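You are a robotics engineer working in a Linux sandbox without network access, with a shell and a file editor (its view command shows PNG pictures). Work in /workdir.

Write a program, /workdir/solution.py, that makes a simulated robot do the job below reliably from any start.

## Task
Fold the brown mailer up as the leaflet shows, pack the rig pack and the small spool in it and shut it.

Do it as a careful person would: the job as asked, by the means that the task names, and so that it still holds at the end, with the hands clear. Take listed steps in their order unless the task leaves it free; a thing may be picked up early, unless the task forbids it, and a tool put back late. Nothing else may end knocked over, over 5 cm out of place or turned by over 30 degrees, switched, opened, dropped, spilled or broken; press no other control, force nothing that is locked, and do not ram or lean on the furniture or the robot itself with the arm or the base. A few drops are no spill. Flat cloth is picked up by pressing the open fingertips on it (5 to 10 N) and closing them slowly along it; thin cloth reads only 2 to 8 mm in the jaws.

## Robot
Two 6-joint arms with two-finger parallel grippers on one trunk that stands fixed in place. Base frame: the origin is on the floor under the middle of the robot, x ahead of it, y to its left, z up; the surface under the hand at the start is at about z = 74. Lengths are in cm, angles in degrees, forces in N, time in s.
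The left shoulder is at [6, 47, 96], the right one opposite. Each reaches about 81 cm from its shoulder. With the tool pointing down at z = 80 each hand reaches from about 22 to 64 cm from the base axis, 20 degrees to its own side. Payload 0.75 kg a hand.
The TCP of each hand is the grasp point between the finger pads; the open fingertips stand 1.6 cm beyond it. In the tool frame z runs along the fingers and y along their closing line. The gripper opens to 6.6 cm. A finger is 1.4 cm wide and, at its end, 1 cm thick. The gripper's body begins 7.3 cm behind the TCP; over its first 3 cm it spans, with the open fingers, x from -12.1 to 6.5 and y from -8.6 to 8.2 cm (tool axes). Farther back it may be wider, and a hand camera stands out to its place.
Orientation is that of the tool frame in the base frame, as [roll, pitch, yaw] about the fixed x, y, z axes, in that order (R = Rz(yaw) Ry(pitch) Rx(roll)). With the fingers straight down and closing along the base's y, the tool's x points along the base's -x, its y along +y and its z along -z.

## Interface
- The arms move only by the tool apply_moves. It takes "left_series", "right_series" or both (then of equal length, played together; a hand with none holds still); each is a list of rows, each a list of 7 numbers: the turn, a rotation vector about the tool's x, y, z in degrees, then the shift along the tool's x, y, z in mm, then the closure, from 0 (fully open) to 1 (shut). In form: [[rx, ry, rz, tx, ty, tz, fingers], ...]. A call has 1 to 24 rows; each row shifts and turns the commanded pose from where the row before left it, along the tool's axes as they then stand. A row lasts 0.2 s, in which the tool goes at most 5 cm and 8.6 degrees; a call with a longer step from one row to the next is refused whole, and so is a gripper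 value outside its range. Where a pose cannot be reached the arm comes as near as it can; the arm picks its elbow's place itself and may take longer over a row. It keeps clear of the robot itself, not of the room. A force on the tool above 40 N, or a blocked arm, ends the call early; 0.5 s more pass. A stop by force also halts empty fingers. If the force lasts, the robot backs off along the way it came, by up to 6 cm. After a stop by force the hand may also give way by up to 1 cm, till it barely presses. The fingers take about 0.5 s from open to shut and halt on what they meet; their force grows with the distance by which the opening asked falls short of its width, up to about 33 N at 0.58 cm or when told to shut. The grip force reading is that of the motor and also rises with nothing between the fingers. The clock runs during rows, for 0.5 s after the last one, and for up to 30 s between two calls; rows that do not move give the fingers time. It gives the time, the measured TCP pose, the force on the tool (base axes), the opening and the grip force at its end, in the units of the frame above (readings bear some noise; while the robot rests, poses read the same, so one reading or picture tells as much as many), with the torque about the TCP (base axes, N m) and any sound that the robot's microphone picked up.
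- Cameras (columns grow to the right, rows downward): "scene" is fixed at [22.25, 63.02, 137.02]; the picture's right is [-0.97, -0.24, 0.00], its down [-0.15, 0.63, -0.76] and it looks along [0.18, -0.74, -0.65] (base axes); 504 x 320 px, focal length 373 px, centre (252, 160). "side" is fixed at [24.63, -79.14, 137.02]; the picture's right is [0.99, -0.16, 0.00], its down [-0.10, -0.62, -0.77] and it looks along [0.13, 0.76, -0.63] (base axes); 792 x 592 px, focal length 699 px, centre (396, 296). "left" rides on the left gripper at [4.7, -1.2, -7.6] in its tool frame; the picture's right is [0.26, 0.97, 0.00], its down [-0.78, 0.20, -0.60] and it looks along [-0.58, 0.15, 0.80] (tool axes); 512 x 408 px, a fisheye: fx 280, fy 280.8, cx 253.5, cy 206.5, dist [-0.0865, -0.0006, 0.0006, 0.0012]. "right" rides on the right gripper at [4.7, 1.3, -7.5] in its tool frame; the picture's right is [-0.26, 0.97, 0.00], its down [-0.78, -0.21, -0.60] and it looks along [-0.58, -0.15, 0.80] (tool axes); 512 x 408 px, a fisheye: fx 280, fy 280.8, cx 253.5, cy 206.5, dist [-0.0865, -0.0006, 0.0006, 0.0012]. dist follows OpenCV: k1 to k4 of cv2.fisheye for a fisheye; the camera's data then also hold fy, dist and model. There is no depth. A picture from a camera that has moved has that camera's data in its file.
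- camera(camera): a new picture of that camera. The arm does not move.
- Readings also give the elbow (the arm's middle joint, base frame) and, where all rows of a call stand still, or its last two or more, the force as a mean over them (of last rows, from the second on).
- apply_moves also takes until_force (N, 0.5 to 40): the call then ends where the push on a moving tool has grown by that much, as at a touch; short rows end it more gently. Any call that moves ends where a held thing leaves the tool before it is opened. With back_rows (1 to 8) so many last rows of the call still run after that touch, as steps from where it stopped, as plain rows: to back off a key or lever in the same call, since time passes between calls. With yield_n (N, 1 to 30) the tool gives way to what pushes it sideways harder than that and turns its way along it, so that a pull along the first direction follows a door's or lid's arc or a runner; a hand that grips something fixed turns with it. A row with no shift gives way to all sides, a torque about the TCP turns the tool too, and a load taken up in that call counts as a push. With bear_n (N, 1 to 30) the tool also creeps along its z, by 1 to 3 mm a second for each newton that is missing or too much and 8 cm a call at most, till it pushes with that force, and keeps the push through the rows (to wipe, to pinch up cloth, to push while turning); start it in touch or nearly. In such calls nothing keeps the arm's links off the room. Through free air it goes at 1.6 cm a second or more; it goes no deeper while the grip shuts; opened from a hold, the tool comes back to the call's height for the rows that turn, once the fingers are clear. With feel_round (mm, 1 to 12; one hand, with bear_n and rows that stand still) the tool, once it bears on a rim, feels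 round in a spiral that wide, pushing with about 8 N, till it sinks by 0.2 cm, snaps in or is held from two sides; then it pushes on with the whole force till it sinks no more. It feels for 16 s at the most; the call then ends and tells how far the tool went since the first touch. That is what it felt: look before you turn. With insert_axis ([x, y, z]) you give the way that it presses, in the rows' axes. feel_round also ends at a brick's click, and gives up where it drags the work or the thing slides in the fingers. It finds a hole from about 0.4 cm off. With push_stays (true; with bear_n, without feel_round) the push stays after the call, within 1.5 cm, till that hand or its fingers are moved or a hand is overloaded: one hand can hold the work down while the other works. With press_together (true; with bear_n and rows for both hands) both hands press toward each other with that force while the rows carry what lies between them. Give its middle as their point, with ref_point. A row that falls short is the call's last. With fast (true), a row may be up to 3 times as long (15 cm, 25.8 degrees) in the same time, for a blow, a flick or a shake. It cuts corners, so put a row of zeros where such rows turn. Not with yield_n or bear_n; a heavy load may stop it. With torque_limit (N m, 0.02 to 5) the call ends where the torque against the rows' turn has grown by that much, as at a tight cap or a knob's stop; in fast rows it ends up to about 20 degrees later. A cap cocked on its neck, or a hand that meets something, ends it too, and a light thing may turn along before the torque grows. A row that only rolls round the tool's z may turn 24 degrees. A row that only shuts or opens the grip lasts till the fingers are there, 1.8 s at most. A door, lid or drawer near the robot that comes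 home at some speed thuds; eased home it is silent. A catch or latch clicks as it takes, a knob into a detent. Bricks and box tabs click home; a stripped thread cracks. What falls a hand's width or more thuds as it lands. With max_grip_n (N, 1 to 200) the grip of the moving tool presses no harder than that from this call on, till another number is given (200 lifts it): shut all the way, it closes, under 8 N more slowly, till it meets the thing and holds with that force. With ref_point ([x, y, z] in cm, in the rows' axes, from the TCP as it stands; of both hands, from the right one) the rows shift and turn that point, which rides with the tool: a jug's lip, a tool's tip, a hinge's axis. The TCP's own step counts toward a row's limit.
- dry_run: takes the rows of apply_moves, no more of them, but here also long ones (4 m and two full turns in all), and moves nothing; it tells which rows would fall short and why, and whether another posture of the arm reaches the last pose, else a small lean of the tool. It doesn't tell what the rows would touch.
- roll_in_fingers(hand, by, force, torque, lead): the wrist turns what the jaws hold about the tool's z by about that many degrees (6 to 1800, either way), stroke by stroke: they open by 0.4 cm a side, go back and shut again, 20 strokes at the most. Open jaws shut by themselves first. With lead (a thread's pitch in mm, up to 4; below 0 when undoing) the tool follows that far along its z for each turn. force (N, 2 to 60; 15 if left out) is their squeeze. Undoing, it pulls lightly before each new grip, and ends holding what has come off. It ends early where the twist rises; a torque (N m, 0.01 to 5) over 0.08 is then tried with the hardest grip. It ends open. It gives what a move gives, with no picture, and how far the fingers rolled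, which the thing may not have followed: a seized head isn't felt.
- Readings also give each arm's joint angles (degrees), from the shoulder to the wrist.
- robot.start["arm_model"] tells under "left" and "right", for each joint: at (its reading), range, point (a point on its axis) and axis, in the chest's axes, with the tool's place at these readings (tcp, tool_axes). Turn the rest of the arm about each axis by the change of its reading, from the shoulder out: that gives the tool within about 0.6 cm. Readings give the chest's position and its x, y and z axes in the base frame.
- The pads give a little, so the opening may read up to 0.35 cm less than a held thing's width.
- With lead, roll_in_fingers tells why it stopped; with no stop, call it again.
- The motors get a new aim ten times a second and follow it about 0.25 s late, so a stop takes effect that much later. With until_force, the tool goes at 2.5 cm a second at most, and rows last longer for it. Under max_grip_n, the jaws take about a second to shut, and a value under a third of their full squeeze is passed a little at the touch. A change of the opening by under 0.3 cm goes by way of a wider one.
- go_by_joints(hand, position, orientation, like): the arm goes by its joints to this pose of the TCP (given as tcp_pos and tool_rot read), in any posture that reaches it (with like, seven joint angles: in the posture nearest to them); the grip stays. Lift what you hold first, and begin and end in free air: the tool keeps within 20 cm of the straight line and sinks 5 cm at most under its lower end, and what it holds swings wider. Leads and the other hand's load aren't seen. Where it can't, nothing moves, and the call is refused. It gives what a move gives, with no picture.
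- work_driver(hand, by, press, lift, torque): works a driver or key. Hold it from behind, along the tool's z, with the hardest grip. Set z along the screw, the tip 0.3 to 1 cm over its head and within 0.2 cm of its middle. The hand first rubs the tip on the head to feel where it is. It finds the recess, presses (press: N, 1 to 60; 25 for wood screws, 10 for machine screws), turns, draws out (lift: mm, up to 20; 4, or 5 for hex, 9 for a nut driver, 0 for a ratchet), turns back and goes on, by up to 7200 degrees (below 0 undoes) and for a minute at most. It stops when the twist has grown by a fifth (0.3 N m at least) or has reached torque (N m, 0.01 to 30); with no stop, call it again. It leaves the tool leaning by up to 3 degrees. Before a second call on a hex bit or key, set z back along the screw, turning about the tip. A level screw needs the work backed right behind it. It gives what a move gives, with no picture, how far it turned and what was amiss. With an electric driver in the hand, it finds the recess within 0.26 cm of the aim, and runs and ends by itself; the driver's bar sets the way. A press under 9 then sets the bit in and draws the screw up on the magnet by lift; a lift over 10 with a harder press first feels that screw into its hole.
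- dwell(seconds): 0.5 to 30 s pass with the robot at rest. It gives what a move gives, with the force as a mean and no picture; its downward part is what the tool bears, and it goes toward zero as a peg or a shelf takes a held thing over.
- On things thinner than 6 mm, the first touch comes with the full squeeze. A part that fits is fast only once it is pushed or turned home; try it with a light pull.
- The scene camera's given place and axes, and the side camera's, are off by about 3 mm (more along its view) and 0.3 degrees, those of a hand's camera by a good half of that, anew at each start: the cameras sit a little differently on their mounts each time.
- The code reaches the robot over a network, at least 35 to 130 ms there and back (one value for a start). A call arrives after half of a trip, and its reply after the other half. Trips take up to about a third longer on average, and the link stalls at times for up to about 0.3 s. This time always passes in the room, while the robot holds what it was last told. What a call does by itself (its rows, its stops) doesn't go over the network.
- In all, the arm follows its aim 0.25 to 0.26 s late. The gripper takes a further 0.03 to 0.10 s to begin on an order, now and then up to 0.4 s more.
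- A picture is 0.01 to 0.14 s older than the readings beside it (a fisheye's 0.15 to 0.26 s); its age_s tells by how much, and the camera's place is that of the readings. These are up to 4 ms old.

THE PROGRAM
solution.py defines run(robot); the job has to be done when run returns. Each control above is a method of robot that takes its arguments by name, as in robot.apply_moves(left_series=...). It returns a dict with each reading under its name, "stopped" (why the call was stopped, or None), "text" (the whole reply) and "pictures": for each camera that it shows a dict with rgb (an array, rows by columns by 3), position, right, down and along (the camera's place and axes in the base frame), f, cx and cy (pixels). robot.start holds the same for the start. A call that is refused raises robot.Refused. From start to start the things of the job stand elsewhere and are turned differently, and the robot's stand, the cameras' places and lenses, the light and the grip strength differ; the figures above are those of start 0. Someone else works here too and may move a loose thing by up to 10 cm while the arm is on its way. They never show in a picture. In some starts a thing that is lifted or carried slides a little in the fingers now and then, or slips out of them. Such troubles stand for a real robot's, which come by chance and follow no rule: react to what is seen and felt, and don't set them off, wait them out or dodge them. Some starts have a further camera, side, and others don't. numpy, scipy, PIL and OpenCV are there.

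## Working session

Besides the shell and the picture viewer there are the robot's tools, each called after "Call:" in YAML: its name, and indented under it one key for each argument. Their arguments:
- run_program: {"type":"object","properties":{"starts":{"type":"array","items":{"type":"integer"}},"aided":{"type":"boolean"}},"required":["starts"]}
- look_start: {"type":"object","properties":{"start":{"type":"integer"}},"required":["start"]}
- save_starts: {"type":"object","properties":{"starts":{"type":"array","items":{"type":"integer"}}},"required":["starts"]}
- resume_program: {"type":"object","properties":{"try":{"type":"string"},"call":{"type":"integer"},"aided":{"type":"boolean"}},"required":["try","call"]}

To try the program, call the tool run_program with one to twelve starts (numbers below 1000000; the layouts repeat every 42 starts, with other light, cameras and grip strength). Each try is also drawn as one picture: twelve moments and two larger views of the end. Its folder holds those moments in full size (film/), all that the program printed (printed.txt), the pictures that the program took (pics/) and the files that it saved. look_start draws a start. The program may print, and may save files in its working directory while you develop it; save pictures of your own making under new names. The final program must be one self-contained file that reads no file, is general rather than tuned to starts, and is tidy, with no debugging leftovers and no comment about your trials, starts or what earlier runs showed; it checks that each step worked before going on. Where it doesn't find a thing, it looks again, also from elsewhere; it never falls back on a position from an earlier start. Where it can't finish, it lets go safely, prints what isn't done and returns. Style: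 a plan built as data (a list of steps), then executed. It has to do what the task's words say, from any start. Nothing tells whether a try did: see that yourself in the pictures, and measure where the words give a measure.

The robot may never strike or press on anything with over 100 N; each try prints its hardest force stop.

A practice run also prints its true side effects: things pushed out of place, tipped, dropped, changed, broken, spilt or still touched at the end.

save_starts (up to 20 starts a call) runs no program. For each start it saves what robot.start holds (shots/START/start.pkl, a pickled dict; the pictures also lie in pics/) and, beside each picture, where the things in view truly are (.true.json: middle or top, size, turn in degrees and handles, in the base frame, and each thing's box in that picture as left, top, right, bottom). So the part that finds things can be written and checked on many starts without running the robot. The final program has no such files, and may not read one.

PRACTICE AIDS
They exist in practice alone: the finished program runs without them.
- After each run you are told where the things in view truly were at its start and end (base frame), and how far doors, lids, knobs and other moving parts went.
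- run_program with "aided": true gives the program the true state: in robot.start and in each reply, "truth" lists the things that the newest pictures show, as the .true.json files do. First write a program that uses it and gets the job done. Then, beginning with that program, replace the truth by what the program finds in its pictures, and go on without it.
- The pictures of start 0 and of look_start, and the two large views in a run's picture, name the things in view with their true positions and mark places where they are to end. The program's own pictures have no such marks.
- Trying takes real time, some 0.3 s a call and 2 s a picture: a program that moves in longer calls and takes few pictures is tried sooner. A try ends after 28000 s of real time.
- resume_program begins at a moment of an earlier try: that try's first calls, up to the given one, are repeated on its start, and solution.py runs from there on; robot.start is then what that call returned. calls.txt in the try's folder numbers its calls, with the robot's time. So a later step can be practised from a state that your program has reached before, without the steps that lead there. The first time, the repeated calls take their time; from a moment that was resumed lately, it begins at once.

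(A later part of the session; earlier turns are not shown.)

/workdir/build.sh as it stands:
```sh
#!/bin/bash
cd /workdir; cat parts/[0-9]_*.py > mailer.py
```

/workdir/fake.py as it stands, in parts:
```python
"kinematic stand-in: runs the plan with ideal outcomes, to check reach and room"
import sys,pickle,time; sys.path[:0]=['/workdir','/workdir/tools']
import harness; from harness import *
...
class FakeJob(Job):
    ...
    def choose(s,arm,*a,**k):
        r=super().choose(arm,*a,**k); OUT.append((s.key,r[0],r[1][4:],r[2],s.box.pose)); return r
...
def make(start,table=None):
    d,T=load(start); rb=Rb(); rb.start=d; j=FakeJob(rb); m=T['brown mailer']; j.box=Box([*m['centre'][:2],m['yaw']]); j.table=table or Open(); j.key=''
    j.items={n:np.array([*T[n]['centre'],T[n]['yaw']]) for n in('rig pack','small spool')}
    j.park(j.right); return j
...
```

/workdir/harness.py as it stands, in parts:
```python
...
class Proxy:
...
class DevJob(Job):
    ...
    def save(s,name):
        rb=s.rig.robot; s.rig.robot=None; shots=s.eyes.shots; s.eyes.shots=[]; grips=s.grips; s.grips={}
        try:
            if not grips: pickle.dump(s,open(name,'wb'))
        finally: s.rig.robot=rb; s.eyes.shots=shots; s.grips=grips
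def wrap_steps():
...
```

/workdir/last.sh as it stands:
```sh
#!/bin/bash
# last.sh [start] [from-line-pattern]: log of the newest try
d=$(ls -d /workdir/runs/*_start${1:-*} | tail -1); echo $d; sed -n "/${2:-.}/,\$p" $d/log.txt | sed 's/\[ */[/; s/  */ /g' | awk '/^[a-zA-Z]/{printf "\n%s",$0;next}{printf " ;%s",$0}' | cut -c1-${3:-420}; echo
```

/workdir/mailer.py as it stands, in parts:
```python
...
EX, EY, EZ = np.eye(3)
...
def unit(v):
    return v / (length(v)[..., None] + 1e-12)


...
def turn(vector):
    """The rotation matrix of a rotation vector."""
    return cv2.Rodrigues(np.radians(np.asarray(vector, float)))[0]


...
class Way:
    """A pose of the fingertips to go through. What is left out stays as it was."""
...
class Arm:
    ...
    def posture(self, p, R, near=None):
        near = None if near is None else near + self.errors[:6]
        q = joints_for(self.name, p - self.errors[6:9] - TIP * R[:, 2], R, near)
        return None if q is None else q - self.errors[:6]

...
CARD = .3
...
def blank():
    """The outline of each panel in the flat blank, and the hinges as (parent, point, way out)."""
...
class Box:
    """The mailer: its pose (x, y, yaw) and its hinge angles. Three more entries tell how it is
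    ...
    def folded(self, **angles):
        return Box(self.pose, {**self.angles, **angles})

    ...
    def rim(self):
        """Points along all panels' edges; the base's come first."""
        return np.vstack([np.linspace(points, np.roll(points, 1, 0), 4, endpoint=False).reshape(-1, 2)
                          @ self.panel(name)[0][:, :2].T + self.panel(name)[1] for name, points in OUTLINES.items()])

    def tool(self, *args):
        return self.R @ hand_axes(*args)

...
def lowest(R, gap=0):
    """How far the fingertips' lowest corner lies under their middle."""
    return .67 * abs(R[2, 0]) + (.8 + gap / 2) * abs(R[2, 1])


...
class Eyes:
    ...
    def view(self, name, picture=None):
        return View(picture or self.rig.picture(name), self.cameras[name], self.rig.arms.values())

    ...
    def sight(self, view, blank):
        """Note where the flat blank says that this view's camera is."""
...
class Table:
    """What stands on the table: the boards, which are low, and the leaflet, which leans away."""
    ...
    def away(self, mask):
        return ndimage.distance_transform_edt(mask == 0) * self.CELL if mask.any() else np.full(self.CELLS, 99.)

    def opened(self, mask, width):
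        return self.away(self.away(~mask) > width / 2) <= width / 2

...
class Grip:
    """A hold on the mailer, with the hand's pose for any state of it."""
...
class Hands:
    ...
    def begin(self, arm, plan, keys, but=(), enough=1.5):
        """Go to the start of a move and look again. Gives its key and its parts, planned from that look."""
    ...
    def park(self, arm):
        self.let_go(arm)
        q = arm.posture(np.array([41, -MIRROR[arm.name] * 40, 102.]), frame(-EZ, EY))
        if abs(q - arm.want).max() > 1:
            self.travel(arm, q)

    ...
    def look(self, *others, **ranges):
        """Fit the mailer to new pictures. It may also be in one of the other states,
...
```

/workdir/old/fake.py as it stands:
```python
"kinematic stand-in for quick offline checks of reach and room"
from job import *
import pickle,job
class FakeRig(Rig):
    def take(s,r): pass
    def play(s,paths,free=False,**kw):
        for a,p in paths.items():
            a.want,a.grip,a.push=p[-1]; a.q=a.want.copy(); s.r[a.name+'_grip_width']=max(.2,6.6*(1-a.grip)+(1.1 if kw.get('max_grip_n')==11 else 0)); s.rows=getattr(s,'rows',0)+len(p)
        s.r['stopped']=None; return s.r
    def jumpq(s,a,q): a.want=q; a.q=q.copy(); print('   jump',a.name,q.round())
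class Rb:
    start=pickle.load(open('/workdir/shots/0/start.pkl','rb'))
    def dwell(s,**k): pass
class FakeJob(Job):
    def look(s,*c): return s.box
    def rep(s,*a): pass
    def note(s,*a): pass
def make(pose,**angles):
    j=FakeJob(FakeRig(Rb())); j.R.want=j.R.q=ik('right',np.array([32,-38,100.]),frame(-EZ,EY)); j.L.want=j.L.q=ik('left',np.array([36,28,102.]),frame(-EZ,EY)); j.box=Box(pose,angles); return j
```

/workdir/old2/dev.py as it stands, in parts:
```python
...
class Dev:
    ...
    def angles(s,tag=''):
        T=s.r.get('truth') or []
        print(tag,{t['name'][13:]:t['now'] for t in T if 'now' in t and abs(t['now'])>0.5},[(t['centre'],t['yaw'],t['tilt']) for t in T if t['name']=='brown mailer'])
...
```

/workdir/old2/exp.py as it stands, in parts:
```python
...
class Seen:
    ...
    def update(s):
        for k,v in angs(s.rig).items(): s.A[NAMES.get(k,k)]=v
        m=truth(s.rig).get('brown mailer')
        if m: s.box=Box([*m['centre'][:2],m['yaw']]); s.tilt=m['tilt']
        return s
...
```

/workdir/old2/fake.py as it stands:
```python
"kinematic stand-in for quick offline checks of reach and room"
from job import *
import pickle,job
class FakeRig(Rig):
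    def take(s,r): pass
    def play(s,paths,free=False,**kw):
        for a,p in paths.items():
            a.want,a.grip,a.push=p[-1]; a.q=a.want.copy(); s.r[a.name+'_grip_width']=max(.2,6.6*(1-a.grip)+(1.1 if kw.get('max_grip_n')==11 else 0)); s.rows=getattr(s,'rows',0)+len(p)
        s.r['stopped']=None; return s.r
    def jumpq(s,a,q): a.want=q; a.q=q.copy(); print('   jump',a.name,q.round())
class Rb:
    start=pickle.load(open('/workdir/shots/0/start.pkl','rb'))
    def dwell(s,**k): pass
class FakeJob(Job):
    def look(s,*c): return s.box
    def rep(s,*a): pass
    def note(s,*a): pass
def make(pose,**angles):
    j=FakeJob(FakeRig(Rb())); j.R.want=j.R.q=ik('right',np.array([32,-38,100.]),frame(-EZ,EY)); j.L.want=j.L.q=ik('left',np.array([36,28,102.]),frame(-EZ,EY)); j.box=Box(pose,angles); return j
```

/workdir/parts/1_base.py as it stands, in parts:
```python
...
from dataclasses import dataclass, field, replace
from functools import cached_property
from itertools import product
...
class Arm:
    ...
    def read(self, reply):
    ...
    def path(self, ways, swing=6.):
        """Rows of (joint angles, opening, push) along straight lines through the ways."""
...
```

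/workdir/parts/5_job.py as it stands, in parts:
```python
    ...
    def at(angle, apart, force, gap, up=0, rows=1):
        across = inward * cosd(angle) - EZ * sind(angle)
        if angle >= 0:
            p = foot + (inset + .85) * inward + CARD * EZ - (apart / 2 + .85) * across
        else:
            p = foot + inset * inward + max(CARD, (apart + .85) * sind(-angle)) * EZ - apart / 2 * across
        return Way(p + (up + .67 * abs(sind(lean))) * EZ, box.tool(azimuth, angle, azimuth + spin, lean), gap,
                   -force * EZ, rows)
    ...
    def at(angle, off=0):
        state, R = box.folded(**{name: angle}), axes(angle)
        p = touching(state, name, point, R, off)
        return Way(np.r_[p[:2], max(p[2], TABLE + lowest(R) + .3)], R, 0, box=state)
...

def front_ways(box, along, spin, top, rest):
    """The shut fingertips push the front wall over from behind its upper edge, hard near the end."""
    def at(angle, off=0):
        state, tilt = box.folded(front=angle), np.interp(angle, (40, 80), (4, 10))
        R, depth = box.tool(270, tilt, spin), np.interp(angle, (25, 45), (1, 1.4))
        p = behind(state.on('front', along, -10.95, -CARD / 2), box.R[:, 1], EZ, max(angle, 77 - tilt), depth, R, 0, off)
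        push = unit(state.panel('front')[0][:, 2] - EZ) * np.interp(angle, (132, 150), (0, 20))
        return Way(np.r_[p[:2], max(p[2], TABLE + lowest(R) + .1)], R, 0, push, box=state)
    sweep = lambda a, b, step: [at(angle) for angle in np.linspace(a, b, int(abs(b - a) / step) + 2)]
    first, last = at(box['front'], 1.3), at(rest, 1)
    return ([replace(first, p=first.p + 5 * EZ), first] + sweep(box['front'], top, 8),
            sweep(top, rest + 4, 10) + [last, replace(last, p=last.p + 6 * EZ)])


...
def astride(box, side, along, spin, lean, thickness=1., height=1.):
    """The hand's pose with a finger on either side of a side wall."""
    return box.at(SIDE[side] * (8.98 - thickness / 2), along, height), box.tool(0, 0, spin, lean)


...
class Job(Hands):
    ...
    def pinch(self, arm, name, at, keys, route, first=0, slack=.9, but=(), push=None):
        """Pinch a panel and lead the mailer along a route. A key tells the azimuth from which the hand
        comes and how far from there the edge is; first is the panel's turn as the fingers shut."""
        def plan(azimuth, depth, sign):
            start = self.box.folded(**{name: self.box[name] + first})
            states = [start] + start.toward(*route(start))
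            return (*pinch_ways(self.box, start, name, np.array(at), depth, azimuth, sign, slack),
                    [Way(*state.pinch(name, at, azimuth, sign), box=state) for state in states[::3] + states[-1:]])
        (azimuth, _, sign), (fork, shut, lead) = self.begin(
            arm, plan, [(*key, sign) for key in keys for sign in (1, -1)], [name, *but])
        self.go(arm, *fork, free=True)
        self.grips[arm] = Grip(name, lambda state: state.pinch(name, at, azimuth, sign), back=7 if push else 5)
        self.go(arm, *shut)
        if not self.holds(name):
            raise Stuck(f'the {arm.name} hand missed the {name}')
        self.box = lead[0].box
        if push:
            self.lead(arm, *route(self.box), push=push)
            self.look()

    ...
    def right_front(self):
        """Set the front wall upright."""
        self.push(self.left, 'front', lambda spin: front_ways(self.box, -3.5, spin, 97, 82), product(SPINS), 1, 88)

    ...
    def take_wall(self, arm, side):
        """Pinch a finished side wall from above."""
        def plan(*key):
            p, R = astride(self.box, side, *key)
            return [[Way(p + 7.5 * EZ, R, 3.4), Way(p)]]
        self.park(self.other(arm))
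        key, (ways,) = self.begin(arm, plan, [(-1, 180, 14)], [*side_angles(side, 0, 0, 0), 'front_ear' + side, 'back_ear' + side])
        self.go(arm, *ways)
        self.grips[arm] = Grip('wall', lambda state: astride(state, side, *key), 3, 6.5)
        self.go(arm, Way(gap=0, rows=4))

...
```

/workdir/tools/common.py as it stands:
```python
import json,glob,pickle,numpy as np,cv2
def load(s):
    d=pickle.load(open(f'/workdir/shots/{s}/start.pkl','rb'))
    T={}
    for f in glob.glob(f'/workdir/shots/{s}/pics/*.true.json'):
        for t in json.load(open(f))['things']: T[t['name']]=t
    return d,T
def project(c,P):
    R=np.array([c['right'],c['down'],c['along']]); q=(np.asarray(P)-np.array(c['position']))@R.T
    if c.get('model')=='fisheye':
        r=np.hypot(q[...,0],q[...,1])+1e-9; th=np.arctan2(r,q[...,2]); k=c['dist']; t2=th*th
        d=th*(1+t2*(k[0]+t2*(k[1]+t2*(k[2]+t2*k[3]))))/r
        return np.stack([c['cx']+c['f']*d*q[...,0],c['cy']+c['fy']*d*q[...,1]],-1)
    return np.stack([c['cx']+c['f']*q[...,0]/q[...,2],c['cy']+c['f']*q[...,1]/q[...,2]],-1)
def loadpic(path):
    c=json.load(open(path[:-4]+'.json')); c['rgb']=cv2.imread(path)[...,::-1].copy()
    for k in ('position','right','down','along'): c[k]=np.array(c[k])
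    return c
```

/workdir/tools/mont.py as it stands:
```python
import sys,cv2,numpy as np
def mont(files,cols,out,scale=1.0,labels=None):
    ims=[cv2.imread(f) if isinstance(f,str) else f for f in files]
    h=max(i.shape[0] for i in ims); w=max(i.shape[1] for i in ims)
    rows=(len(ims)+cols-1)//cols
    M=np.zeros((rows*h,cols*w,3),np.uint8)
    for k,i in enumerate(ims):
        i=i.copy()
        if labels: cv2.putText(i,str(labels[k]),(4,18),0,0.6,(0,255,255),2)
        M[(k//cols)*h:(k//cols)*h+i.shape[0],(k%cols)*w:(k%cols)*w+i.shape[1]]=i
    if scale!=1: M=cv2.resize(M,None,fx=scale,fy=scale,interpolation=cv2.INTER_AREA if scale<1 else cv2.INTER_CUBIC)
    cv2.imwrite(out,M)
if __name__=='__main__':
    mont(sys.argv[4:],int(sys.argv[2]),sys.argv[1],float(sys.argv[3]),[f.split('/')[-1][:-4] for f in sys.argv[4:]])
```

Call:
run_program:
  starts: [13,2]
  aided: true

```text
start 13: the program ran to its end; ended at 482 s after 341 calls; force stops 2, the hardest at 40 N; side effects: none; picture: runs/077_start13/film.png
truly, at the start (base frame, cm): brown mailer middle [37.4, 14.4, 74.1], turned -76.0 degrees; rig pack middle [43.8, -16.5, 75.7], turned -98.0 degrees; brown mailer inside top [37.7, 14.5, 74.3], turned -76.0 degrees; small spool middle [34.6, -15.1, 75.7], turned -98.0 degrees; order board middle [39.3, -15.8, 74.4], turned -98.0 degrees; brown mailer right inner wall middle [41.8, -3.2, 74.1], turned to -0.0 degrees (shut 90.0, open 0.0); brown mailer right wall top middle [41.0, -0.2, 74.1], turned to -0.0 degrees (shut 90.0, open 0.0); brown mailer right front ear middle [32.3, 2.0, 74.1], turned to -0.0 degrees (shut 90.0, open 0.0); brown mailer right outer wall middle [40.2, 3.0, 74.1], turned to -0.0 degrees (shut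 90.0, open 0.0); brown mailer right back ear middle [47.7, 5.9, 74.1], turned to 0.0 degrees (shut 90.0, open 0.0); brown mailer front wall middle [29.6, 12.4, 74.1], turned to 0.0 degrees (shut 90.0, open 0.0); brown mailer left front ear middle [27.1, 22.8, 74.1], turned to -0.0 degrees (shut 90.0, open 0.0); brown mailer left outer wall middle [34.5, 25.8, 74.1], turned to -0.0 degrees (shut 90.0, open 0.0); brown mailer back wall middle [45.2, 16.3, 74.1], turned to -0.0 degrees (shut 90.0, open 0.0); yellow beaded hook middle [27.7, -35.8, 75.6], turned -82.0 degrees; brown mailer left wall top middle [33.7, 28.9, 74.1], turned to -0.0 degrees (shut 90.0, open 0.0)
truly, at the end (base frame, cm): brown mailer middle [31.9, 13.0, 74.1], turned -90.0 degrees; rig pack middle [43.8, -16.5, 75.7], turned -98.0 degrees; brown mailer inside top [32.3, 13.0, 74.3], turned -90.0 degrees; small spool middle [34.6, -15.1, 75.7], turned -98.0 degrees; brown mailer left lid wing middle [40.1, 22.8, 84.0], turned to 0.4 degrees (shut 90.0, open 0.0); red beaded hook middle [45.9, -36.2, 75.6], turned -76.0 degrees; blue beaded hook middle [36.2, -37.6, 75.6], turned -96.0 degrees; red rig braid middle [45.8, -46.9, 75.0]; blue rig braid middle [37.0, -47.8, 75.0]; rig parts board middle [37.0, -47.5, 74.7], turned -90.0 degrees; brown mailer tuck flap middle [44.5, 12.9, 90.1], turned to -1.3 degrees (shut 90.0, open 0.0); brown mailer left wall top middle [31.9, 21.5, 79.9], turned to 92.1 degrees (shut 90.0, open 0.0); yellow beaded hook middle [27.7, -35.8, 75.6], turned -82.0 degrees; yellow rig braid middle [29.0, -46.3, 75.0]; red lead weight middle [46.0, -55.7, 75.7], turned -95.0 degrees; blue lead weight middle [37.0, -57.2, 75.7], turned -80.0 degrees
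truly, parts that move: brown mailer right inner wall turns from 90 (shut) to 0 (open) degrees: -0 at the start, -0.1 to 1.1 on the way, 0.7 at the end; brown mailer right wall top turns from 90 (shut) to 0 (open) degrees: -0 at the start, -0.5 to 1 on the way, 1 at the end; brown mailer right front ear turns from 90 (shut) to 0 (open) degrees: -0 at the start, -44.4 to 150.1 on the way, 85.9 at the end; brown mailer right outer wall turns from 90 (shut) to 0 (open) degrees: -0 at the start, -1.7 to 2.8 on the way, 0.3 at the end; brown mailer right back ear turns from 90 (shut) to 0 (open) degrees: 0 at the start, -0.8 to 146.7 on the way, 83.7 at the end; brown mailer front wall turns from 90 (shut) to 0 (open) degrees: 0 at the start, 0 to 153.3 on the way, 86.3 at the end; brown mailer left front ear turns from 90 (shut) to 0 (open) degrees: -0 at the start, -44.4 to 140.6 on the way, 89.4 at the end; brown mailer left outer wall turns from 90 (shut) to 0 (open) degrees: -0 at the start, -0 to 90.4 on the way, 89.5 at the end
FAILED closing the right side

start 2: the program ran to its end; ended at 424 s after 284 calls; force stops 1, the hardest at 45 N; side effects: none; picture: runs/077_start2/film.png
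truly, at the start (base frame, cm): brown mailer middle [32.1, 1.8, 74.1], turned -85.0 degrees; rig pack middle [48.4, -17.0, 75.7], turned -14.0 degrees; brown mailer inside top [32.5, 1.8, 74.3], turned -85.0 degrees; small spool middle [46.1, -26.0, 75.7], turned -14.0 degrees; brown mailer left outer wall middle [31.1, 13.5, 74.1], turned to -0.0 degrees (shut 90.0, open 0.0); brown mailer left back ear middle [39.1, 13.2, 74.1], turned to 0.0 degrees (shut 90.0, open 0.0); brown mailer left wall top middle [30.8, 16.7, 74.1], turned to -0.0 degrees (shut 90.0, open 0.0); brown mailer back wall middle [40.2, 2.5, 74.1], turned to -0.0 degrees (shut 90.0, open 0.0); brown mailer left front ear middle [23.3, 11.8, 74.1], turned to -0.0 degrees (shut 90.0, open 0.0); brown mailer left inner wall middle [30.6, 19.8, 74.1], turned to -0.0 degrees (shut 90.0, open 0.0); brown mailer front wall middle [24.1, 1.1, 74.1], turned to 0.0 degrees (shut 90.0, open 0.0); brown mailer left lid wing middle [47.2, 12.9, 74.1], turned to 0.0 degrees (shut 90.0, open 0.0); brown mailer lid middle [48.0, 3.1, 74.1], turned to -0.0 degrees (shut 90.0, open 0.0); brown mailer right back ear middle [40.9, -8.2, 74.1], turned to 0.0 degrees (shut 90.0, open 0.0); brown mailer right outer wall middle [33.1, -9.9, 74.1], turned to -0.0 degrees (shut 90.0, open 0.0); brown mailer right front ear middle [25.2, -9.6, 74.1], turned to -0.0 degrees (shut 90.0, open 0.0)
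truly, at the end (base frame, cm): brown mailer middle [35.5, 16.9, 74.1], turned -111.0 degrees; rig pack middle [48.4, -17.0, 75.7], turned -14.0 degrees; brown mailer inside top [35.9, 16.7, 74.3], turned -111.0 degrees; small spool middle [46.1, -26.0, 75.7], turned -14.0 degrees; brown mailer left inner wall middle [39.4, 26.8, 81.2], turned to 62.2 degrees (shut 90.0, open 0.0); brown mailer left lid wing middle [49.5, 22.0, 82.4], turned to 0.5 degrees (shut 90.0, open 0.0); red beaded hook middle [45.9, -46.2, 75.6], turned -76.0 degrees; blue beaded hook middle [36.2, -47.6, 75.6], turned -96.0 degrees; brown mailer left outer wall middle [39.4, 26.9, 76.4], turned to 49.9 degrees (shut 90.0, open 0.0); brown mailer left front ear middle [35.8, 26.1, 77.0], turned to 84.2 degrees (shut 90.0, open 0.0); brown mailer left back ear middle [42.3, 23.6, 77.5], turned to 83.8 degrees (shut 90.0, open 0.0); yellow beaded hook middle [27.7, -45.8, 75.6], turned -82.0 degrees; red rig braid middle [45.8, -56.9, 75.0]; blue rig braid middle [37.1, -57.8, 75.0]; rig parts board middle [37.0, -57.5, 74.7], turned -90.0 degrees; order board middle [47.3, -21.3, 74.4], turned -14.0 degrees
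truly, parts that move: brown mailer left outer wall turns from 90 (shut) to 0 (open) degrees: -0 at the start, -0.1 to 90.4 on the way, 49.9 at the end; brown mailer left back ear turns from 90 (shut) to 0 (open) degrees: 0 at the start, -13.6 to 146.9 on the way, 83.8 at the end; brown mailer left wall top turns from 90 (shut) to 0 (open) degrees: -0 at the start, -0 to 96 on the way, 24.7 at the end; brown mailer back wall turns from 90 (shut) to 0 (open) degrees: -0 at the start, -0.1 to 133.1 on the way, 71.4 at the end; brown mailer left front ear turns from 90 (shut) to 0 (open) degrees: -0 at the start, -34.2 to 140.5 on the way, 84.2 at the end; brown mailer left inner wall turns from 90 (shut) to 0 (open) degrees: -0 at the start, -0 to 110.9 on the way, 62.2 at the end; brown mailer front wall turns from 90 (shut) to 0 (open) degrees: 0 at the start, 0 to 150.3 on the way, 87.7 at the end; brown mailer left lid wing turns from 90 (shut) to 0 (open) degrees: 0 at the start, 0 to 0.7 on the way, 0.5 at the end
FAILED closing the left side
```

```bash
cd /workdir && ./last.sh 13 "^drag" 520; ./last.sh 2 "^ratchet" 520
```

```text
/workdir/runs/077_start13

/workdir/runs/077_start2

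ratchet back_earL c46 ; 180,0  ; @56 36.0,17.2,-93 beL=23 
ratchet back_earL c58 ; 180,0  ; @68 36.2,16.5,-94 beL=38 
carry c70 ; 180,2.2,-1 0.1 table ; @79 36.1,18.5,-82 beL=42 
ratchet front c81 ; 0,0  ; @91 front=13 
ratchet front c93 ; 0,0  ; @103 37.1,18.5,-82 front=25 
ratchet front c105 ; 0,0  ; @115 front=35 
crease_front c117 ; 15,90  ; 180  ; @133 front=88 feL=-15 feR=-15 
raise_back c138 ; 158,2.2,-1 0.1 table ; stop 145 row 6 (left hand): the held thing left the tool; the commanded pose is ; STUCK  ; @149 37.7,18.5,-81 
raise_back c151 ; 158,2.2,-1 0.3 table ; @163 34.6,17.0,-107 back=75 beL=4 
hold_back c165 ; 30,6.93,1  ; @175 back=90 
recline c178 ; 270,180  ; @190 lid=-40 wR=9 
fold_ear back_earL c193 ; 35,25,330  ; @203 beL=84 
fold_ear front_earL c206 ; 0,15,300  ; @215 35.8,16.1,-107 front=78 feL=51 
fold_ear front_earL c218 ; 0,15,300  ; @227 feL=80 
right_front c230 ; 240  ; @239 front=88 
close_side L c242 ; -0.4,180,14  ; ~l w0.0/17 F2,-2,1 wR=9 back=90 feR=-15 lid=-40 front=88 ; ~l w0.0/17 F0,1,2  ; @245 35.5,16.4,-108  ; ~r w0.2/23 F-3,1,-2 oR=3 back=87 ; ~l w0.0/17 F0,2,-2 feL=80 ; ~r w0.2/23 F1,0,14 iL=3 tL=4 back=90 oL=7 ; ~l w0.9/23 F4,4,0 oL=90 iL=111 feL=90 tL=69 beL=90 front=86 ; ~l w0.9/23 F3,5,-2  ; @257 oL=51 tL=52 iL=62 TILT1 <tL-13 feL+5 iL+10>
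close_side L c260 ; -1.1,180,8  ; ~r w0.2/23 F0,0,-1 tL=52 iL=62 oL=50 feL=82 ; ~l w5.6/0 F-2,0,5 tL=62 oL=65 iL=54 feL=89 beL=87 ; ~r w0.3/23 F-5,1,12 feL=85 ; stop 270 row 10 (left hand): 45 N  ; ~l w5.8/23 F0,0,0 iL=103 tL=11 feL=88 oL=75 front=89 ; STUCK  ; ~r w2.8/0 F-2,0,-2 iL=62 oR=0 beL=84 tL=25 feL=84 oL=50 ; @276 35.7,16.7,-111 back=71 feL=84 tL=25 <tL+20 lid+17 wR-9>
FAILED closing the left side
end call 279 t=414 real=626/554 ; ~r w2.8/0 F-2,3,0 
```

```bash
cd /workdir && sed -n '/^drag/,$p' runs/077_start13/log.txt | head -3; sed -i 's/sed -n "\/${2:-.}\/,\\$p"/sed -n "\/${2:-.}\/,\\$p"/' last.sh; ./last.sh 13 "^ratchet" 600
```

```text
/workdir/runs/077_start13

ratchet back_earL c30 ; 180,0  ; @32 37.5,14.7,-76  ; @40 38.0,13.6,-77 beL=22 
ratchet back_earL c42 ; 180,0  ; @52 beL=44 
carry c54 ; 180,2.2,-1 0.6 table ; @63 36.0,18.6,-82 
ratchet front c65 ; 0,0 
ratchet front c77 ; 0,0  ; stop 86 row 2 (left hand): 40 N  ; STUCK  ; @91 37.0,18.4,-83 front=12 
ratchet front c93 ; 0,0  ; @102 37.8,18.3,-82 front=24 
ratchet front c104 ; 0,0  ; @113 front=33 
crease_front c115 ; 15,90  ; 180  ; stop 128 row 20 (left hand): 40 N  ; STUCK  ; @132 44.3,18.7,-92 front=57 TILT3 <LOST>
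crease_front c135 ; 15,90  ; 210  ; @144 front=43  ; @151 front=89 feL=-20 feR=-20 
carry c156 ; 180,2.2,-1 0.6 table ; @165 35.9,19.3,-82 
raise_back c167 ; 158,2.2,-1 0.3 table ; @182 34.3,17.6,-112 back=73 beL=8 
hold_back c184 ; 30,6.93,1  ; @194 back=90 
recline c197 ; 270,210  ; @209 lid=-41 wR=14 
fold_ear back_earL c212 ; 35,25,330  ; @222 lid=-38 beL=86 
fold_ear front_earL c225 ; 0,35,330  ; @234 front=78 feL=80 
right_front c237 ; 240  ; @239 front=83  ; @246 front=89 
close_side L c249 ; -0.4,180,14 0.8 things around ; ~l w0.0/16 F0,-1,0 wR=12 back=90 lid=-37 feR=-20 front=89 ; ~l w0.0/17 F0,-2,0  ; ~r w0.2/21 F-4,0,-2 oR=3 back=86 ; ~l w0.0/16 F-1,2,-2 feL=80 ; ~r w0.2/21 F0,0,16 iL=4 tL=5 back=89 oL=9 ; ~l w0.9/21 F2,3,-1 oL=90 iL=110 feL=90 tL=70 beL=90 front=86 ; ~l w0.9/21 F3,4,-1 iL=101 tL=80 ; 262 heard: click ; @264 lid=-35 beL=89 feL=89 oL=90 tL=80 iL=99 
seat L c267 ; -0.4,180,14  ; ~l w0.0/16 F0,0,-1  ; @269 <feL-5> ; ~l w0.0/17 F1,0,-1 tL=94 iL=85 ; @274 tL=94 iL=85 <feL-5 tL-7>
tip_up c277 ; -1,180,14  ; @282 front=86 wR=12 <feL-5> ; @288 32.1,13.3,-90 tip=10 TILT9 
fold_ear back_earR c290 ; 70,25,240 1.1 joints ; @299 beR=84 TILT9 
fold_ear front_earR c302 ; 0,15,240 0.8 stand ; @311 feR=86 TILT9 <feR-9>
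close_side R c314 ; -0.4,180,14 -0.6 things around ; STUCK the right arm has no room for the things around ; ~l w0.9/20 F-1,-2,2 feR=86 beR=84 oR=0 ; @319 tip=0 
tip_up c322 ; -1,180,14  ; @331 tip=10 TILT9 
close_side R c333 ; -0.4,180,14 -0.6 things around ; STUCK the right arm has no room for the things around ; ~l w0.9/21 F-1,0,1 iL=87 ; @338 tip=0 
FAILED closing the right side
end call 340 t=477 real=738/655
```

```bash
cd /workdir
python - <<'E'
p='parts/1_base.py'; s=open(p).read()
s=s.replace("from functools import cached_property","from functools import cached_property, partial"); open(p,'w').write(s)
p='parts/5_job.py'; s=open(p).read()
s=s.replace("Grip(name, lambda state: state.pinch(name, at, azimuth, sign), back","Grip(name, partial(Box.pinch, name=name, at=at, azimuth=azimuth, sign=sign), back")
s=s.replace("""        key, (ways,) = self.begin(arm, plan, [(-1, 180, 14)],""","""        (along, spin, lean), (ways,) = self.begin(arm, plan, [(-1, 180, 14)],""")
s=s.replace("Grip('wall', lambda state: astride(state, side, *key), 3, 6.5)","Grip('wall', partial(astride, side=side, along=along, spin=spin, lean=lean), 3, 6.5)")
open(p,'w').write(s)
p='harness.py'; s=open(p).read()
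s=s.replace("""grips=s.grips; s.grips={}
        try:
            if not grips: pickle.dump(s,open(name,'wb'))
        finally: s.rig.robot=rb; s.eyes.shots=shots; s.grips=grips""","""
        try: pickle.dump(s,open(name,'wb'))
        finally: s.rig.robot=rb; s.eyes.shots=shots""")
open(p,'w').write(s)
E
./build.sh; sed -n '242,262p' runs/077_start2/calls.txt | cut -c1-100
cat > solution.py <<'E'
import sys; sys.path.insert(0,'/workdir')
from harness import *
def run(robot):
    D='/workdir/runs/077_start2/'
    job=pickle.load(open(D+'ck_165.pkl','rb')); L=pickle.load(open(D+'look_245.pkl','rb')); rb=job.rig.robot=Proxy(robot,247); rb.job=job
    for n,a in job.rig.arms.items(): a.__dict__.update({k:v for k,v in L['arms'][n].__dict__.items() if k!='errors'})
    job.box=Box(*L['true']); job.grips[job.right]=Grip('back',partial(Box.pinch,name='back',at=(7.2,8.6),azimuth=30,sign=1)); job.use_truth=True; job.key='x'; job.attempt=0
    job.look(); print(job.box.pose,{k:round(v) for k,v in job.box.angles.items() if v}); job.save('ck_250.pkl')
E
```

```text
242 363.9 s camera
243 371.3 s apply_moves
244 372.3 s apply_moves
245 372.4 s camera
246 372.6 s camera
247 372.8 s camera
248 372.9 s camera
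249 374.6 s apply_moves
250 376.0 s apply_moves
251 377.5 s apply_moves
252 381.3 s apply_moves
253 384.7 s apply_moves
254 386.1 s apply_moves
255 388.9 s apply_moves
256 390.7 s apply_moves
257 390.9 s camera
258 391.0 s camera
259 391.2 s camera
260 391.4 s camera
261 396.4 s apply_moves
262 396.5 s camera
```

Call:
resume_program:
  try: "077_start2"
  call: 247
  aided: true

```text
start 2: the program ran to its end; ended at 371 s after 4 calls; force stops 0; side effects: post box is still touched; picture: runs/078_start2/film.png
truly, at the start (base frame, cm): brown mailer middle [32.1, 1.8, 74.1], turned -85.0 degrees; rig pack middle [48.4, -17.0, 75.7], turned -14.0 degrees; brown mailer inside top [32.5, 1.8, 74.3], turned -85.0 degrees; small spool middle [46.1, -26.0, 75.7], turned -14.0 degrees; brown mailer left outer wall middle [31.1, 13.5, 74.1], turned to -0.0 degrees (shut 90.0, open 0.0); brown mailer left back ear middle [39.1, 13.2, 74.1], turned to 0.0 degrees (shut 90.0, open 0.0); brown mailer left wall top middle [30.8, 16.7, 74.1], turned to -0.0 degrees (shut 90.0, open 0.0); brown mailer back wall middle [40.2, 2.5, 74.1], turned to -0.0 degrees (shut 90.0, open 0.0); brown mailer left front ear middle [23.3, 11.8, 74.1], turned to -0.0 degrees (shut 90.0, open 0.0); brown mailer left inner wall middle [30.6, 19.8, 74.1], turned to -0.0 degrees (shut 90.0, open 0.0); brown mailer front wall middle [24.1, 1.1, 74.1], turned to 0.0 degrees (shut 90.0, open 0.0); brown mailer left lid wing middle [47.2, 12.9, 74.1], turned to 0.0 degrees (shut 90.0, open 0.0); brown mailer lid middle [48.0, 3.1, 74.1], turned to -0.0 degrees (shut 90.0, open 0.0); brown mailer right back ear middle [40.9, -8.2, 74.1], turned to 0.0 degrees (shut 90.0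, open 0.0); brown mailer right outer wall middle [33.1, -9.9, 74.1], turned to -0.0 degrees (shut 90.0, open 0.0); brown mailer right front ear middle [25.2, -9.6, 74.1], turned to -0.0 degrees (shut 90.0, open 0.0)
truly, at the end (base frame, cm): brown mailer middle [38.7, 13.4, 74.1], turned -90.0 degrees; rig pack middle [48.4, -17.0, 75.7], turned -14.0 degrees; brown mailer inside top [39.1, 13.4, 74.3], turned -90.0 degrees; small spool middle [46.1, -26.0, 75.7], turned -14.0 degrees; brown mailer right outer wall middle [38.7, 1.6, 74.2], turned to 0.0 degrees (shut 90.0, open 0.0); brown mailer right front ear middle [30.8, 2.6, 74.2], turned to 0.4 degrees (shut 90.0, open 0.0); brown mailer right wall top middle [38.7, -1.6, 74.2], turned to 0.0 degrees (shut 90.0, open 0.0); brown mailer front wall middle [30.7, 13.4, 74.2], turned to 0.4 degrees (shut 90.0, open 0.0); brown mailer right back ear middle [46.6, 2.6, 74.2], turned to 0.3 degrees (shut 90.0, open 0.0); brown mailer left inner wall middle [38.7, 31.5, 74.2], turned to 0.0 degrees (shut 90.0, open 0.0); brown mailer right inner wall middle [38.6, -4.8, 74.2], turned to 0.2 degrees (shut 90.0, open 0.0); brown mailer back wall middle [46.8, 13.3, 74.2], turned to -0.0 degrees (shut 90.0, open 0.0); brown mailer left wall top middle [38.7, 28.3, 74.2], turned to 0.0 degrees (shut 90.0, open 0.0); brown mailer left outer wall middle [38.7, 25.1, 74.2], turned to -0.0 degrees (shut 90.0, open 0.0); brown mailer left back ear middle [46.6, 24.1, 74.2], turned to 0.2 degrees (shut 90.0, open 0.0); brown mailer left front ear middle [30.8, 24.1, 74.2], turned to 0.4 degrees (shut 90.0, open 0.0)
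truly, parts that move: brown mailer left outer wall turns from 90 (shut) to 0 (open) degrees: -0 at the start, -0 to 0.4 on the way, -0 at the end; brown mailer left back ear turns from 90 (shut) to 0 (open) degrees: 0 at the start, 0 to 0.3 on the way, 0.2 at the end; brown mailer left wall top turns from 90 (shut) to 0 (open) degrees: -0 at the start, -0.2 to -0 on the way, 0 at the end; brown mailer back wall turns from 90 (shut) to 0 (open) degrees: -0 at the start, -0.1 to 0.1 on the way, -0 at the end; brown mailer left front ear turns from 90 (shut) to 0 (open) degrees: -0 at the start, -0 to 0.4 on the way, 0.4 at the end; brown mailer left inner wall turns from 90 (shut) to 0 (open) degrees: -0 at the start, -0 to 0.2 on the way, 0 at the end; brown mailer front wall turns from 90 (shut) to 0 (open) degrees: 0 at the start, -0.2 to 0.5 on the way, 0.4 at the end; brown mailer left lid wing turns from 90 (shut) to 0 (open) degrees: 0 at the start, 0 to 0.2 on the way, 0.2 at the end
[ 38.9  13.2 -90. ] {'front': 0, 'lid': -40, 'back_earL': 0, 'front_earL': 0, 'front_earR': 0, 'wingR': 9}
```

```bash
cd /workdir
python - <<'E'
p='parts/5_job.py'; s=open(p).read()
s=s.replace("def front_ways(box, along, spin, top, rest):","def front_ways(box, along, spin, aside, top, rest):")
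s=s.replace("R, depth = box.tool(270, tilt, spin), np.interp(angle, (25, 45), (1, 1.4))","R, depth = turn(-aside * box.R[:, 1]) @ box.tool(270, tilt, spin), np.interp(angle, (25, 45), (1, 1.4))")
s=s.replace("front_ways(self.box, -3.5, spin, 97, 82)","front_ways(self.box, -3.5, spin, 0, 97, 82)")
open(p,'w').write(s)
E
./build.sh; cat > /tmp/a.py <<'E'
import sys; sys.path.insert(0,'/workdir')
from fake import *
j=make(13); j.park(j.left); L0,R0=j.left.want.copy(),j.right.want.copy()
for pose in [(36,19,-82),(37,23,-82),(34,19,-90)]:
  j.box=Box(pose,dict(front=33,back_earL=44)); print(pose)
  for X,Y in((10.3,2.5),(12,2.5)):
    out=[]
    for az,tilt,spin in product((0,25,50),(25,35,45,55),(0,90,180,270)):
        def plan():
            R=j.box.tool(az,tilt,az+spin); p=j.box.at(X,Y,CARD+lowest(R)); return [[Way(p+6*EZ,R,0),Way(p,box=j.box.folded(front=150,front_earR=-40))]]
        j.left.want=L0; r=Job.choose(j,j.right,plan,[()],enough=3)
        if r[0]<1: continue
        j.right.want=j.right.posture(plan()[0][1].p,plan()[0][0].R,r[4]); j.right.gap=0
        l=Job.choose(j,j.left,lambda *k:front_ways(j.box,*k,157,88),product((6.8,),(0,90,180,270),(0,15,28)),['front'],3)
        out.append((round(min(r[0],l[0]),1),az,tilt,spin,round(r[0],1),r[1][4:],round(l[0],1),l[1][4:],l[2])); j.right.want=R0
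    for o in sorted(out,key=lambda o:-o[0])[:5]: print('  ',X,*o)
E
OMP_NUM_THREADS=1 python /tmp/a.py
```

```text
(36, 19, -82)
   10.3 0.6 0 45 270 1.4 joints 0.6 other arm (6.8, 0, 0)
   10.3 0.5 0 35 180 1.2 joints 0.5 other arm (6.8, 0, 0)
   10.3 0.5 0 45 0 1.4 joints 0.5 other arm (6.8, 0, 0)
   10.3 0.5 0 45 180 1.5 joints 0.5 other arm (6.8, 90, 0)
   10.3 0.2 0 35 0 1.1 joints 0.2 other arm (6.8, 0, 0)
   12 1.1 0 45 270 1.9 joints 1.1 stand (6.8, 0, 0)
   12 0.8 0 45 180 1.9 joints 0.8 other arm (6.8, 0, 0)
   12 0.6 0 35 180 1.7 joints 0.6 other arm (6.8, 0, 0)
   12 0.6 0 45 0 1.9 joints 0.6 other arm (6.8, 0, 0)
   12 0.5 0 35 0 1.7 joints 0.5 other arm (6.8, 0, 0)
(37, 23, -82)
(34, 19, -90)
   10.3 0.5 0 35 180 2.7 joints 0.5 other arm (6.8, 0, 0)
   10.3 0.5 0 45 0 2.0 table 0.5 other arm (6.8, 0, 0)
   10.3 0.5 0 45 180 2.1 table 0.5 other arm (6.8, 90, 0)
   10.3 0.5 0 45 270 2.3 mailer 0.5 other arm (6.8, 0, 0)
   10.3 0.2 0 35 0 2.6 joints 0.2 other arm (6.8, 0, 0)
   12 1.0 0 45 270 2.6 table 1.0 stand (6.8, 0, 0)
   12 1.0 25 45 0 1.4 joints 1.0 stand (6.8, 0, 0)
   12 1.0 25 45 180 1.5 joints 1.0 stand (6.8, 0, 0)
   12 1.0 25 45 270 1.5 joints 1.0 stand (6.8, 0, 0)
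   12 0.8 0 45 180 2.1 table 0.8 other arm (6.8, 0, 0)
```

```bash
cd /workdir && cat tools/common.py; python - <<'E'
import sys; sys.path.insert(0,'tools')
from common import load
names=set()
for s in range(42):
    d,T=load(s); names|={k for k in T if not k.startswith('brown mailer ')}
print(names)
for s in range(42):
    d,T=load(s); m=T['brown mailer']; b=T.get('order board'); 
    print(s,m['centre'][:2],round(m['yaw']),'B',b and (b['centre'][:2],round(b['yaw'])),'S' if 'side' in d['pictures'] else '-',end=' | ' if s%2==0 else '\n')
print(b)
E
```

```text
import json,glob,pickle,numpy as np,cv2
def load(s):
    d=pickle.load(open(f'/workdir/shots/{s}/start.pkl','rb'))
    T={}
    for f in glob.glob(f'/workdir/shots/{s}/pics/*.true.json'):
        for t in json.load(open(f))['things']: T[t['name']]=t
    return d,T
def project(c,P):
    R=np.array([c['right'],c['down'],c['along']]); q=(np.asarray(P)-np.array(c['position']))@R.T
    if c.get('model')=='fisheye':
        r=np.hypot(q[...,0],q[...,1])+1e-9; th=np.arctan2(r,q[...,2]); k=c['dist']; t2=th*th
        d=th*(1+t2*(k[0]+t2*(k[1]+t2*(k[2]+t2*k[3]))))/r
        return np.stack([c['cx']+c['f']*d*q[...,0],c['cy']+c['fy']*d*q[...,1]],-1)
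    return np.stack([c['cx']+c['f']*q[...,0]/q[...,2],c['cy']+c['f']*q[...,1]/q[...,2]],-1)
def loadpic(path):
    c=json.load(open(path[:-4]+'.json')); c['rgb']=cv2.imread(path)[...,::-1].copy()
    for k in ('position','right','down','along'): c[k]=np.array(c[k])
    return c
{'yellow beaded hook', 'brown mailer', 'blue rig braid', 'small spool', 'red beaded hook', 'rig parts board', 'rig keeper', 'rig pack', 'mailer leaflet', 'blue beaded hook', 'order board', 'yellow lead weight', 'red lead weight', 'blue lead weight'}
0 [35.6, 3.3] -72 B ([36.5, -31.6], -92) S | 1 [32.1, 15.0] -107 B None S
2 [32.1, 1.8] -85 B None S | 3 [42.2, 9.3] -62 B ([49.6, -29.4], 10) S
4 [30.9, 6.6] -57 B None S | 5 [36.6, 16.7] -69 B ([40.1, -12.5], -111) S
6 [34.1, 13.1] -96 B ([37.4, -19.1], 54) S | 7 [33.1, 13.1] -73 B ([33.5, -21.3], -104) S
8 [37.9, 9.3] -60 B ([42.3, -26.6], -103) S | 9 [41.8, 16.6] -67 B ([46.1, -19.2], 179) S
10 [36.9, 19.1] -121 B ([43.4, -19.7], 80) S | 11 [40.9, 15.8] -96 B ([42.4, -14.6], -85) S
12 [33.2, 19.7] -101 B ([42.2, -12.6], -74) S | 13 [37.4, 14.4] -76 B ([39.3, -15.8], -98) S
14 [32.6, 14.0] -66 B ([35.9, -17.8], -38) S | 15 [39.6, 14.5] -63 B None S
16 [36.7, 28.5] -79 B None S | 17 [29.7, 13.1] -91 B None S
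18 [34.1, 11.4] -73 B None S | 19 [36.2, 7.5] -125 B None S
20 [34.5, 9.6] -86 B ([48.3, -27.4], 32) S | 21 [33.6, 16.2] -98 B None S
22 [30.6, 6.5] -117 B ([45.9, -26.2], -121) S | 23 [31.3, 25.6] -81 B ([48.1, -8.7], 110) S
24 [36.4, 11.4] -68 B None S | 25 [36.8, 12.2] -85 B ([35.0, -19.5], -5) S
26 [33.0, 14.7] -103 B None S | 27 [29.3, 11.7] -13 B None S
28 [32.5, 8.2] -98 B ([33.8, -30.4], -103) S | 29 [34.9, 15.0] -102 B None S
30 [39.6, 15.3] -85 B ([43.7, -17.8], 158) S | 31 [35.8, 12.1] -82 B ([38.3, -25.0], -89) S
32 [37.3, 13.2] -60 B ([46.1, -25.5], -99) S | 33 [34.1, 24.6] -123 B ([37.3, -8.6], 17) S
34 [37.5, 17.8] -81 B None S | 35 [34.1, 15.1] -101 B ([39.5, -20.9], 102) S
36 [30.9, 27.7] -85 B ([45.8, -8.7], -161) S | 37 [40.8, 21.3] -84 B None S
38 [38.0, 9.5] -84 B None S | 39 [33.2, 20.9] -61 B None S
40 [34.9, 20.3] -65 B ([39.6, -11.2], 74) S | 41 [39.7, 26.3] -67 B None S
None
```

```bash
cd /workdir && python - <<'E'
import sys; sys.path.insert(0,'tools')
from common import load
for s in range(42):
    d,T=load(s); l=T.get('mailer leaflet'); r=T.get('rig parts board')
    print(s,'L',l and (l['centre'][:2],round(l['yaw'])),'P',r and r['centre'][:2],[int(n in T) for n in('rig pack','small spool')],end=' | ' if s%2==0 else '\n')
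d,T=load(0); print(T['order board']); print(T.get('rig parts board')); print([load(s)[1].get('mailer leaflet') for s in range(42) if 'mailer leaflet' in load(s)[1]][0])
E
python tools/mont.py /tmp/m.png 2 2 runs/077_start13/table.png runs/077_start2/table.png
```

```text
0 L None P None [1, 1] | 1 L None P None [1, 1]
2 L None P None [1, 1] | 3 L None P None [1, 1]
4 L None P None [1, 1] | 5 L None P None [1, 1]
6 L None P None [1, 1] | 7 L None P None [1, 1]
8 L None P None [1, 1] | 9 L None P None [1, 1]
10 L None P None [1, 1] | 11 L None P None [1, 1]
12 L None P None [1, 1] | 13 L None P None [1, 1]
14 L None P None [1, 1] | 15 L None P None [1, 1]
16 L None P None [1, 1] | 17 L None P None [1, 1]
18 L None P None [1, 1] | 19 L None P None [1, 1]
20 L None P None [1, 1] | 21 L None P None [1, 1]
22 L None P None [1, 1] | 23 L None P None [1, 1]
24 L None P None [1, 1] | 25 L None P None [1, 1]
26 L None P None [1, 1] | 27 L ([63.5, 27.5], -65) P None [1, 1]
28 L None P None [1, 1] | 29 L None P None [1, 1]
30 L None P None [1, 1] | 31 L None P None [1, 1]
32 L None P None [1, 1] | 33 L None P None [1, 1]
34 L None P None [1, 1] | 35 L None P None [1, 1]
36 L None P None [1, 1] | 37 L None P None [1, 1]
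38 L None P None [1, 1] | 39 L None P None [1, 1]
40 L None P None [1, 1] | 41 L None P [42.0, -37.5] [1, 1]
{'name': 'order board', 'centre': [36.5, -31.6, 74.4], 'size': [10.0, 20.0, 0.9], 'yaw': -92.0, 'tilt': 0, 'foot_top_z': [74.0, 74.9], 'box': [-25, -36, 108, 144]}
None
{'name': 'mailer leaflet', 'centre': [63.5, 27.5, 87.3], 'size': [42.0, 19.3, 26.5], 'yaw': -65.0, 'tilt': 0, 'foot_top_z': [74.0, 100.5], 'box': [48, 123, 428, 389]}
```

View /tmp/m.png

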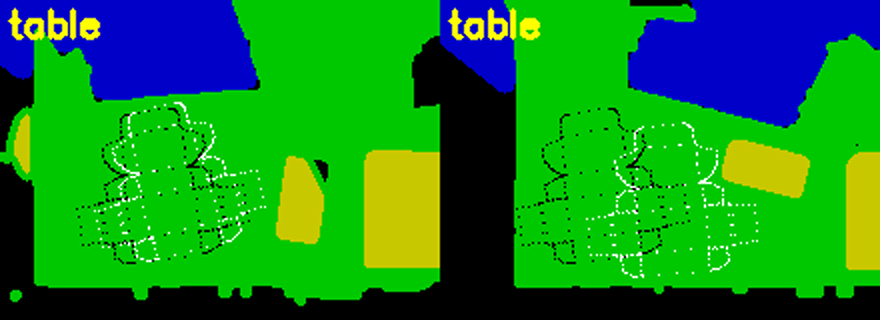

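```bash
cd /workdir && cat > tools/tables.py <<'E'
import sys,pickle; sys.path[:0]=['/workdir','/workdir/tools']
from mailer import *
from common import load
class Rb: pass
out={}; ims=[]
for s in range(42):
    d,T=load(s); rb=Rb(); rb.start=d; j=Job(rb); m=T['brown mailer']; blank=Box([*m['centre'][:2],m['yaw']])
    views=[j.eyes.view(n,p) for n,p in d['pictures'].items()]
    for v in views: j.eyes.sight(v,blank)
    t=Table(views,blank)
    cells=np.moveaxis(np.indices(t.CELLS),0,-1)*t.CELL+t.CORNER
    a,b=np.array(T['rig pack']['centre'][:2]),np.array(T['small spool']['centre'][:2]); u=unit(a-b); c=(a+b)/2
    rel=cells-c; board=(abs(rel@u)<10.2)&(abs(rel@[-u[1],u[0]])<5.2)
    board|=(t.to_board==0)&(cells[...,1]<min(c[1]-8,-25))
    t.to_board=t.away(board); leaf=(t.to_leaflet==0)&(cells[...,0]>55)&(cells[...,1]<45)&(t.to_board>3); t.to_leaflet=t.away(t.opened(leaf,7))
    t.to_edge=np.maximum(t.to_edge,np.where(cells[...,0]>blank.pose[0]-7,3,0)*(cells[...,1]<blank.pose[1]+26))
    out[s]=t
    img=np.dstack([t.to_leaflet==0,t.to_edge>0,t.to_board==0]).astype(np.uint8)*200
    for p in blank.rim(): i,k=np.rint((p[:2]-t.CORNER)/t.CELL).astype(int); img[np.clip(i,0,159),np.clip(k,0,219)]=255
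    img=img[::-1,::-1].copy(); cv2.putText(img,str(s),(2,14),0,.5,(0,255,255),1); ims.append(img)
pickle.dump(out,open('/workdir/ck/tables.pkl','wb'))
cv2.imwrite('/tmp/m.png',np.vstack([np.hstack(ims[i:i+7]) for i in range(0,42,7)]))
E
OMP_NUM_THREADS=1 python tools/tables.py
```

```text
(no output)
```

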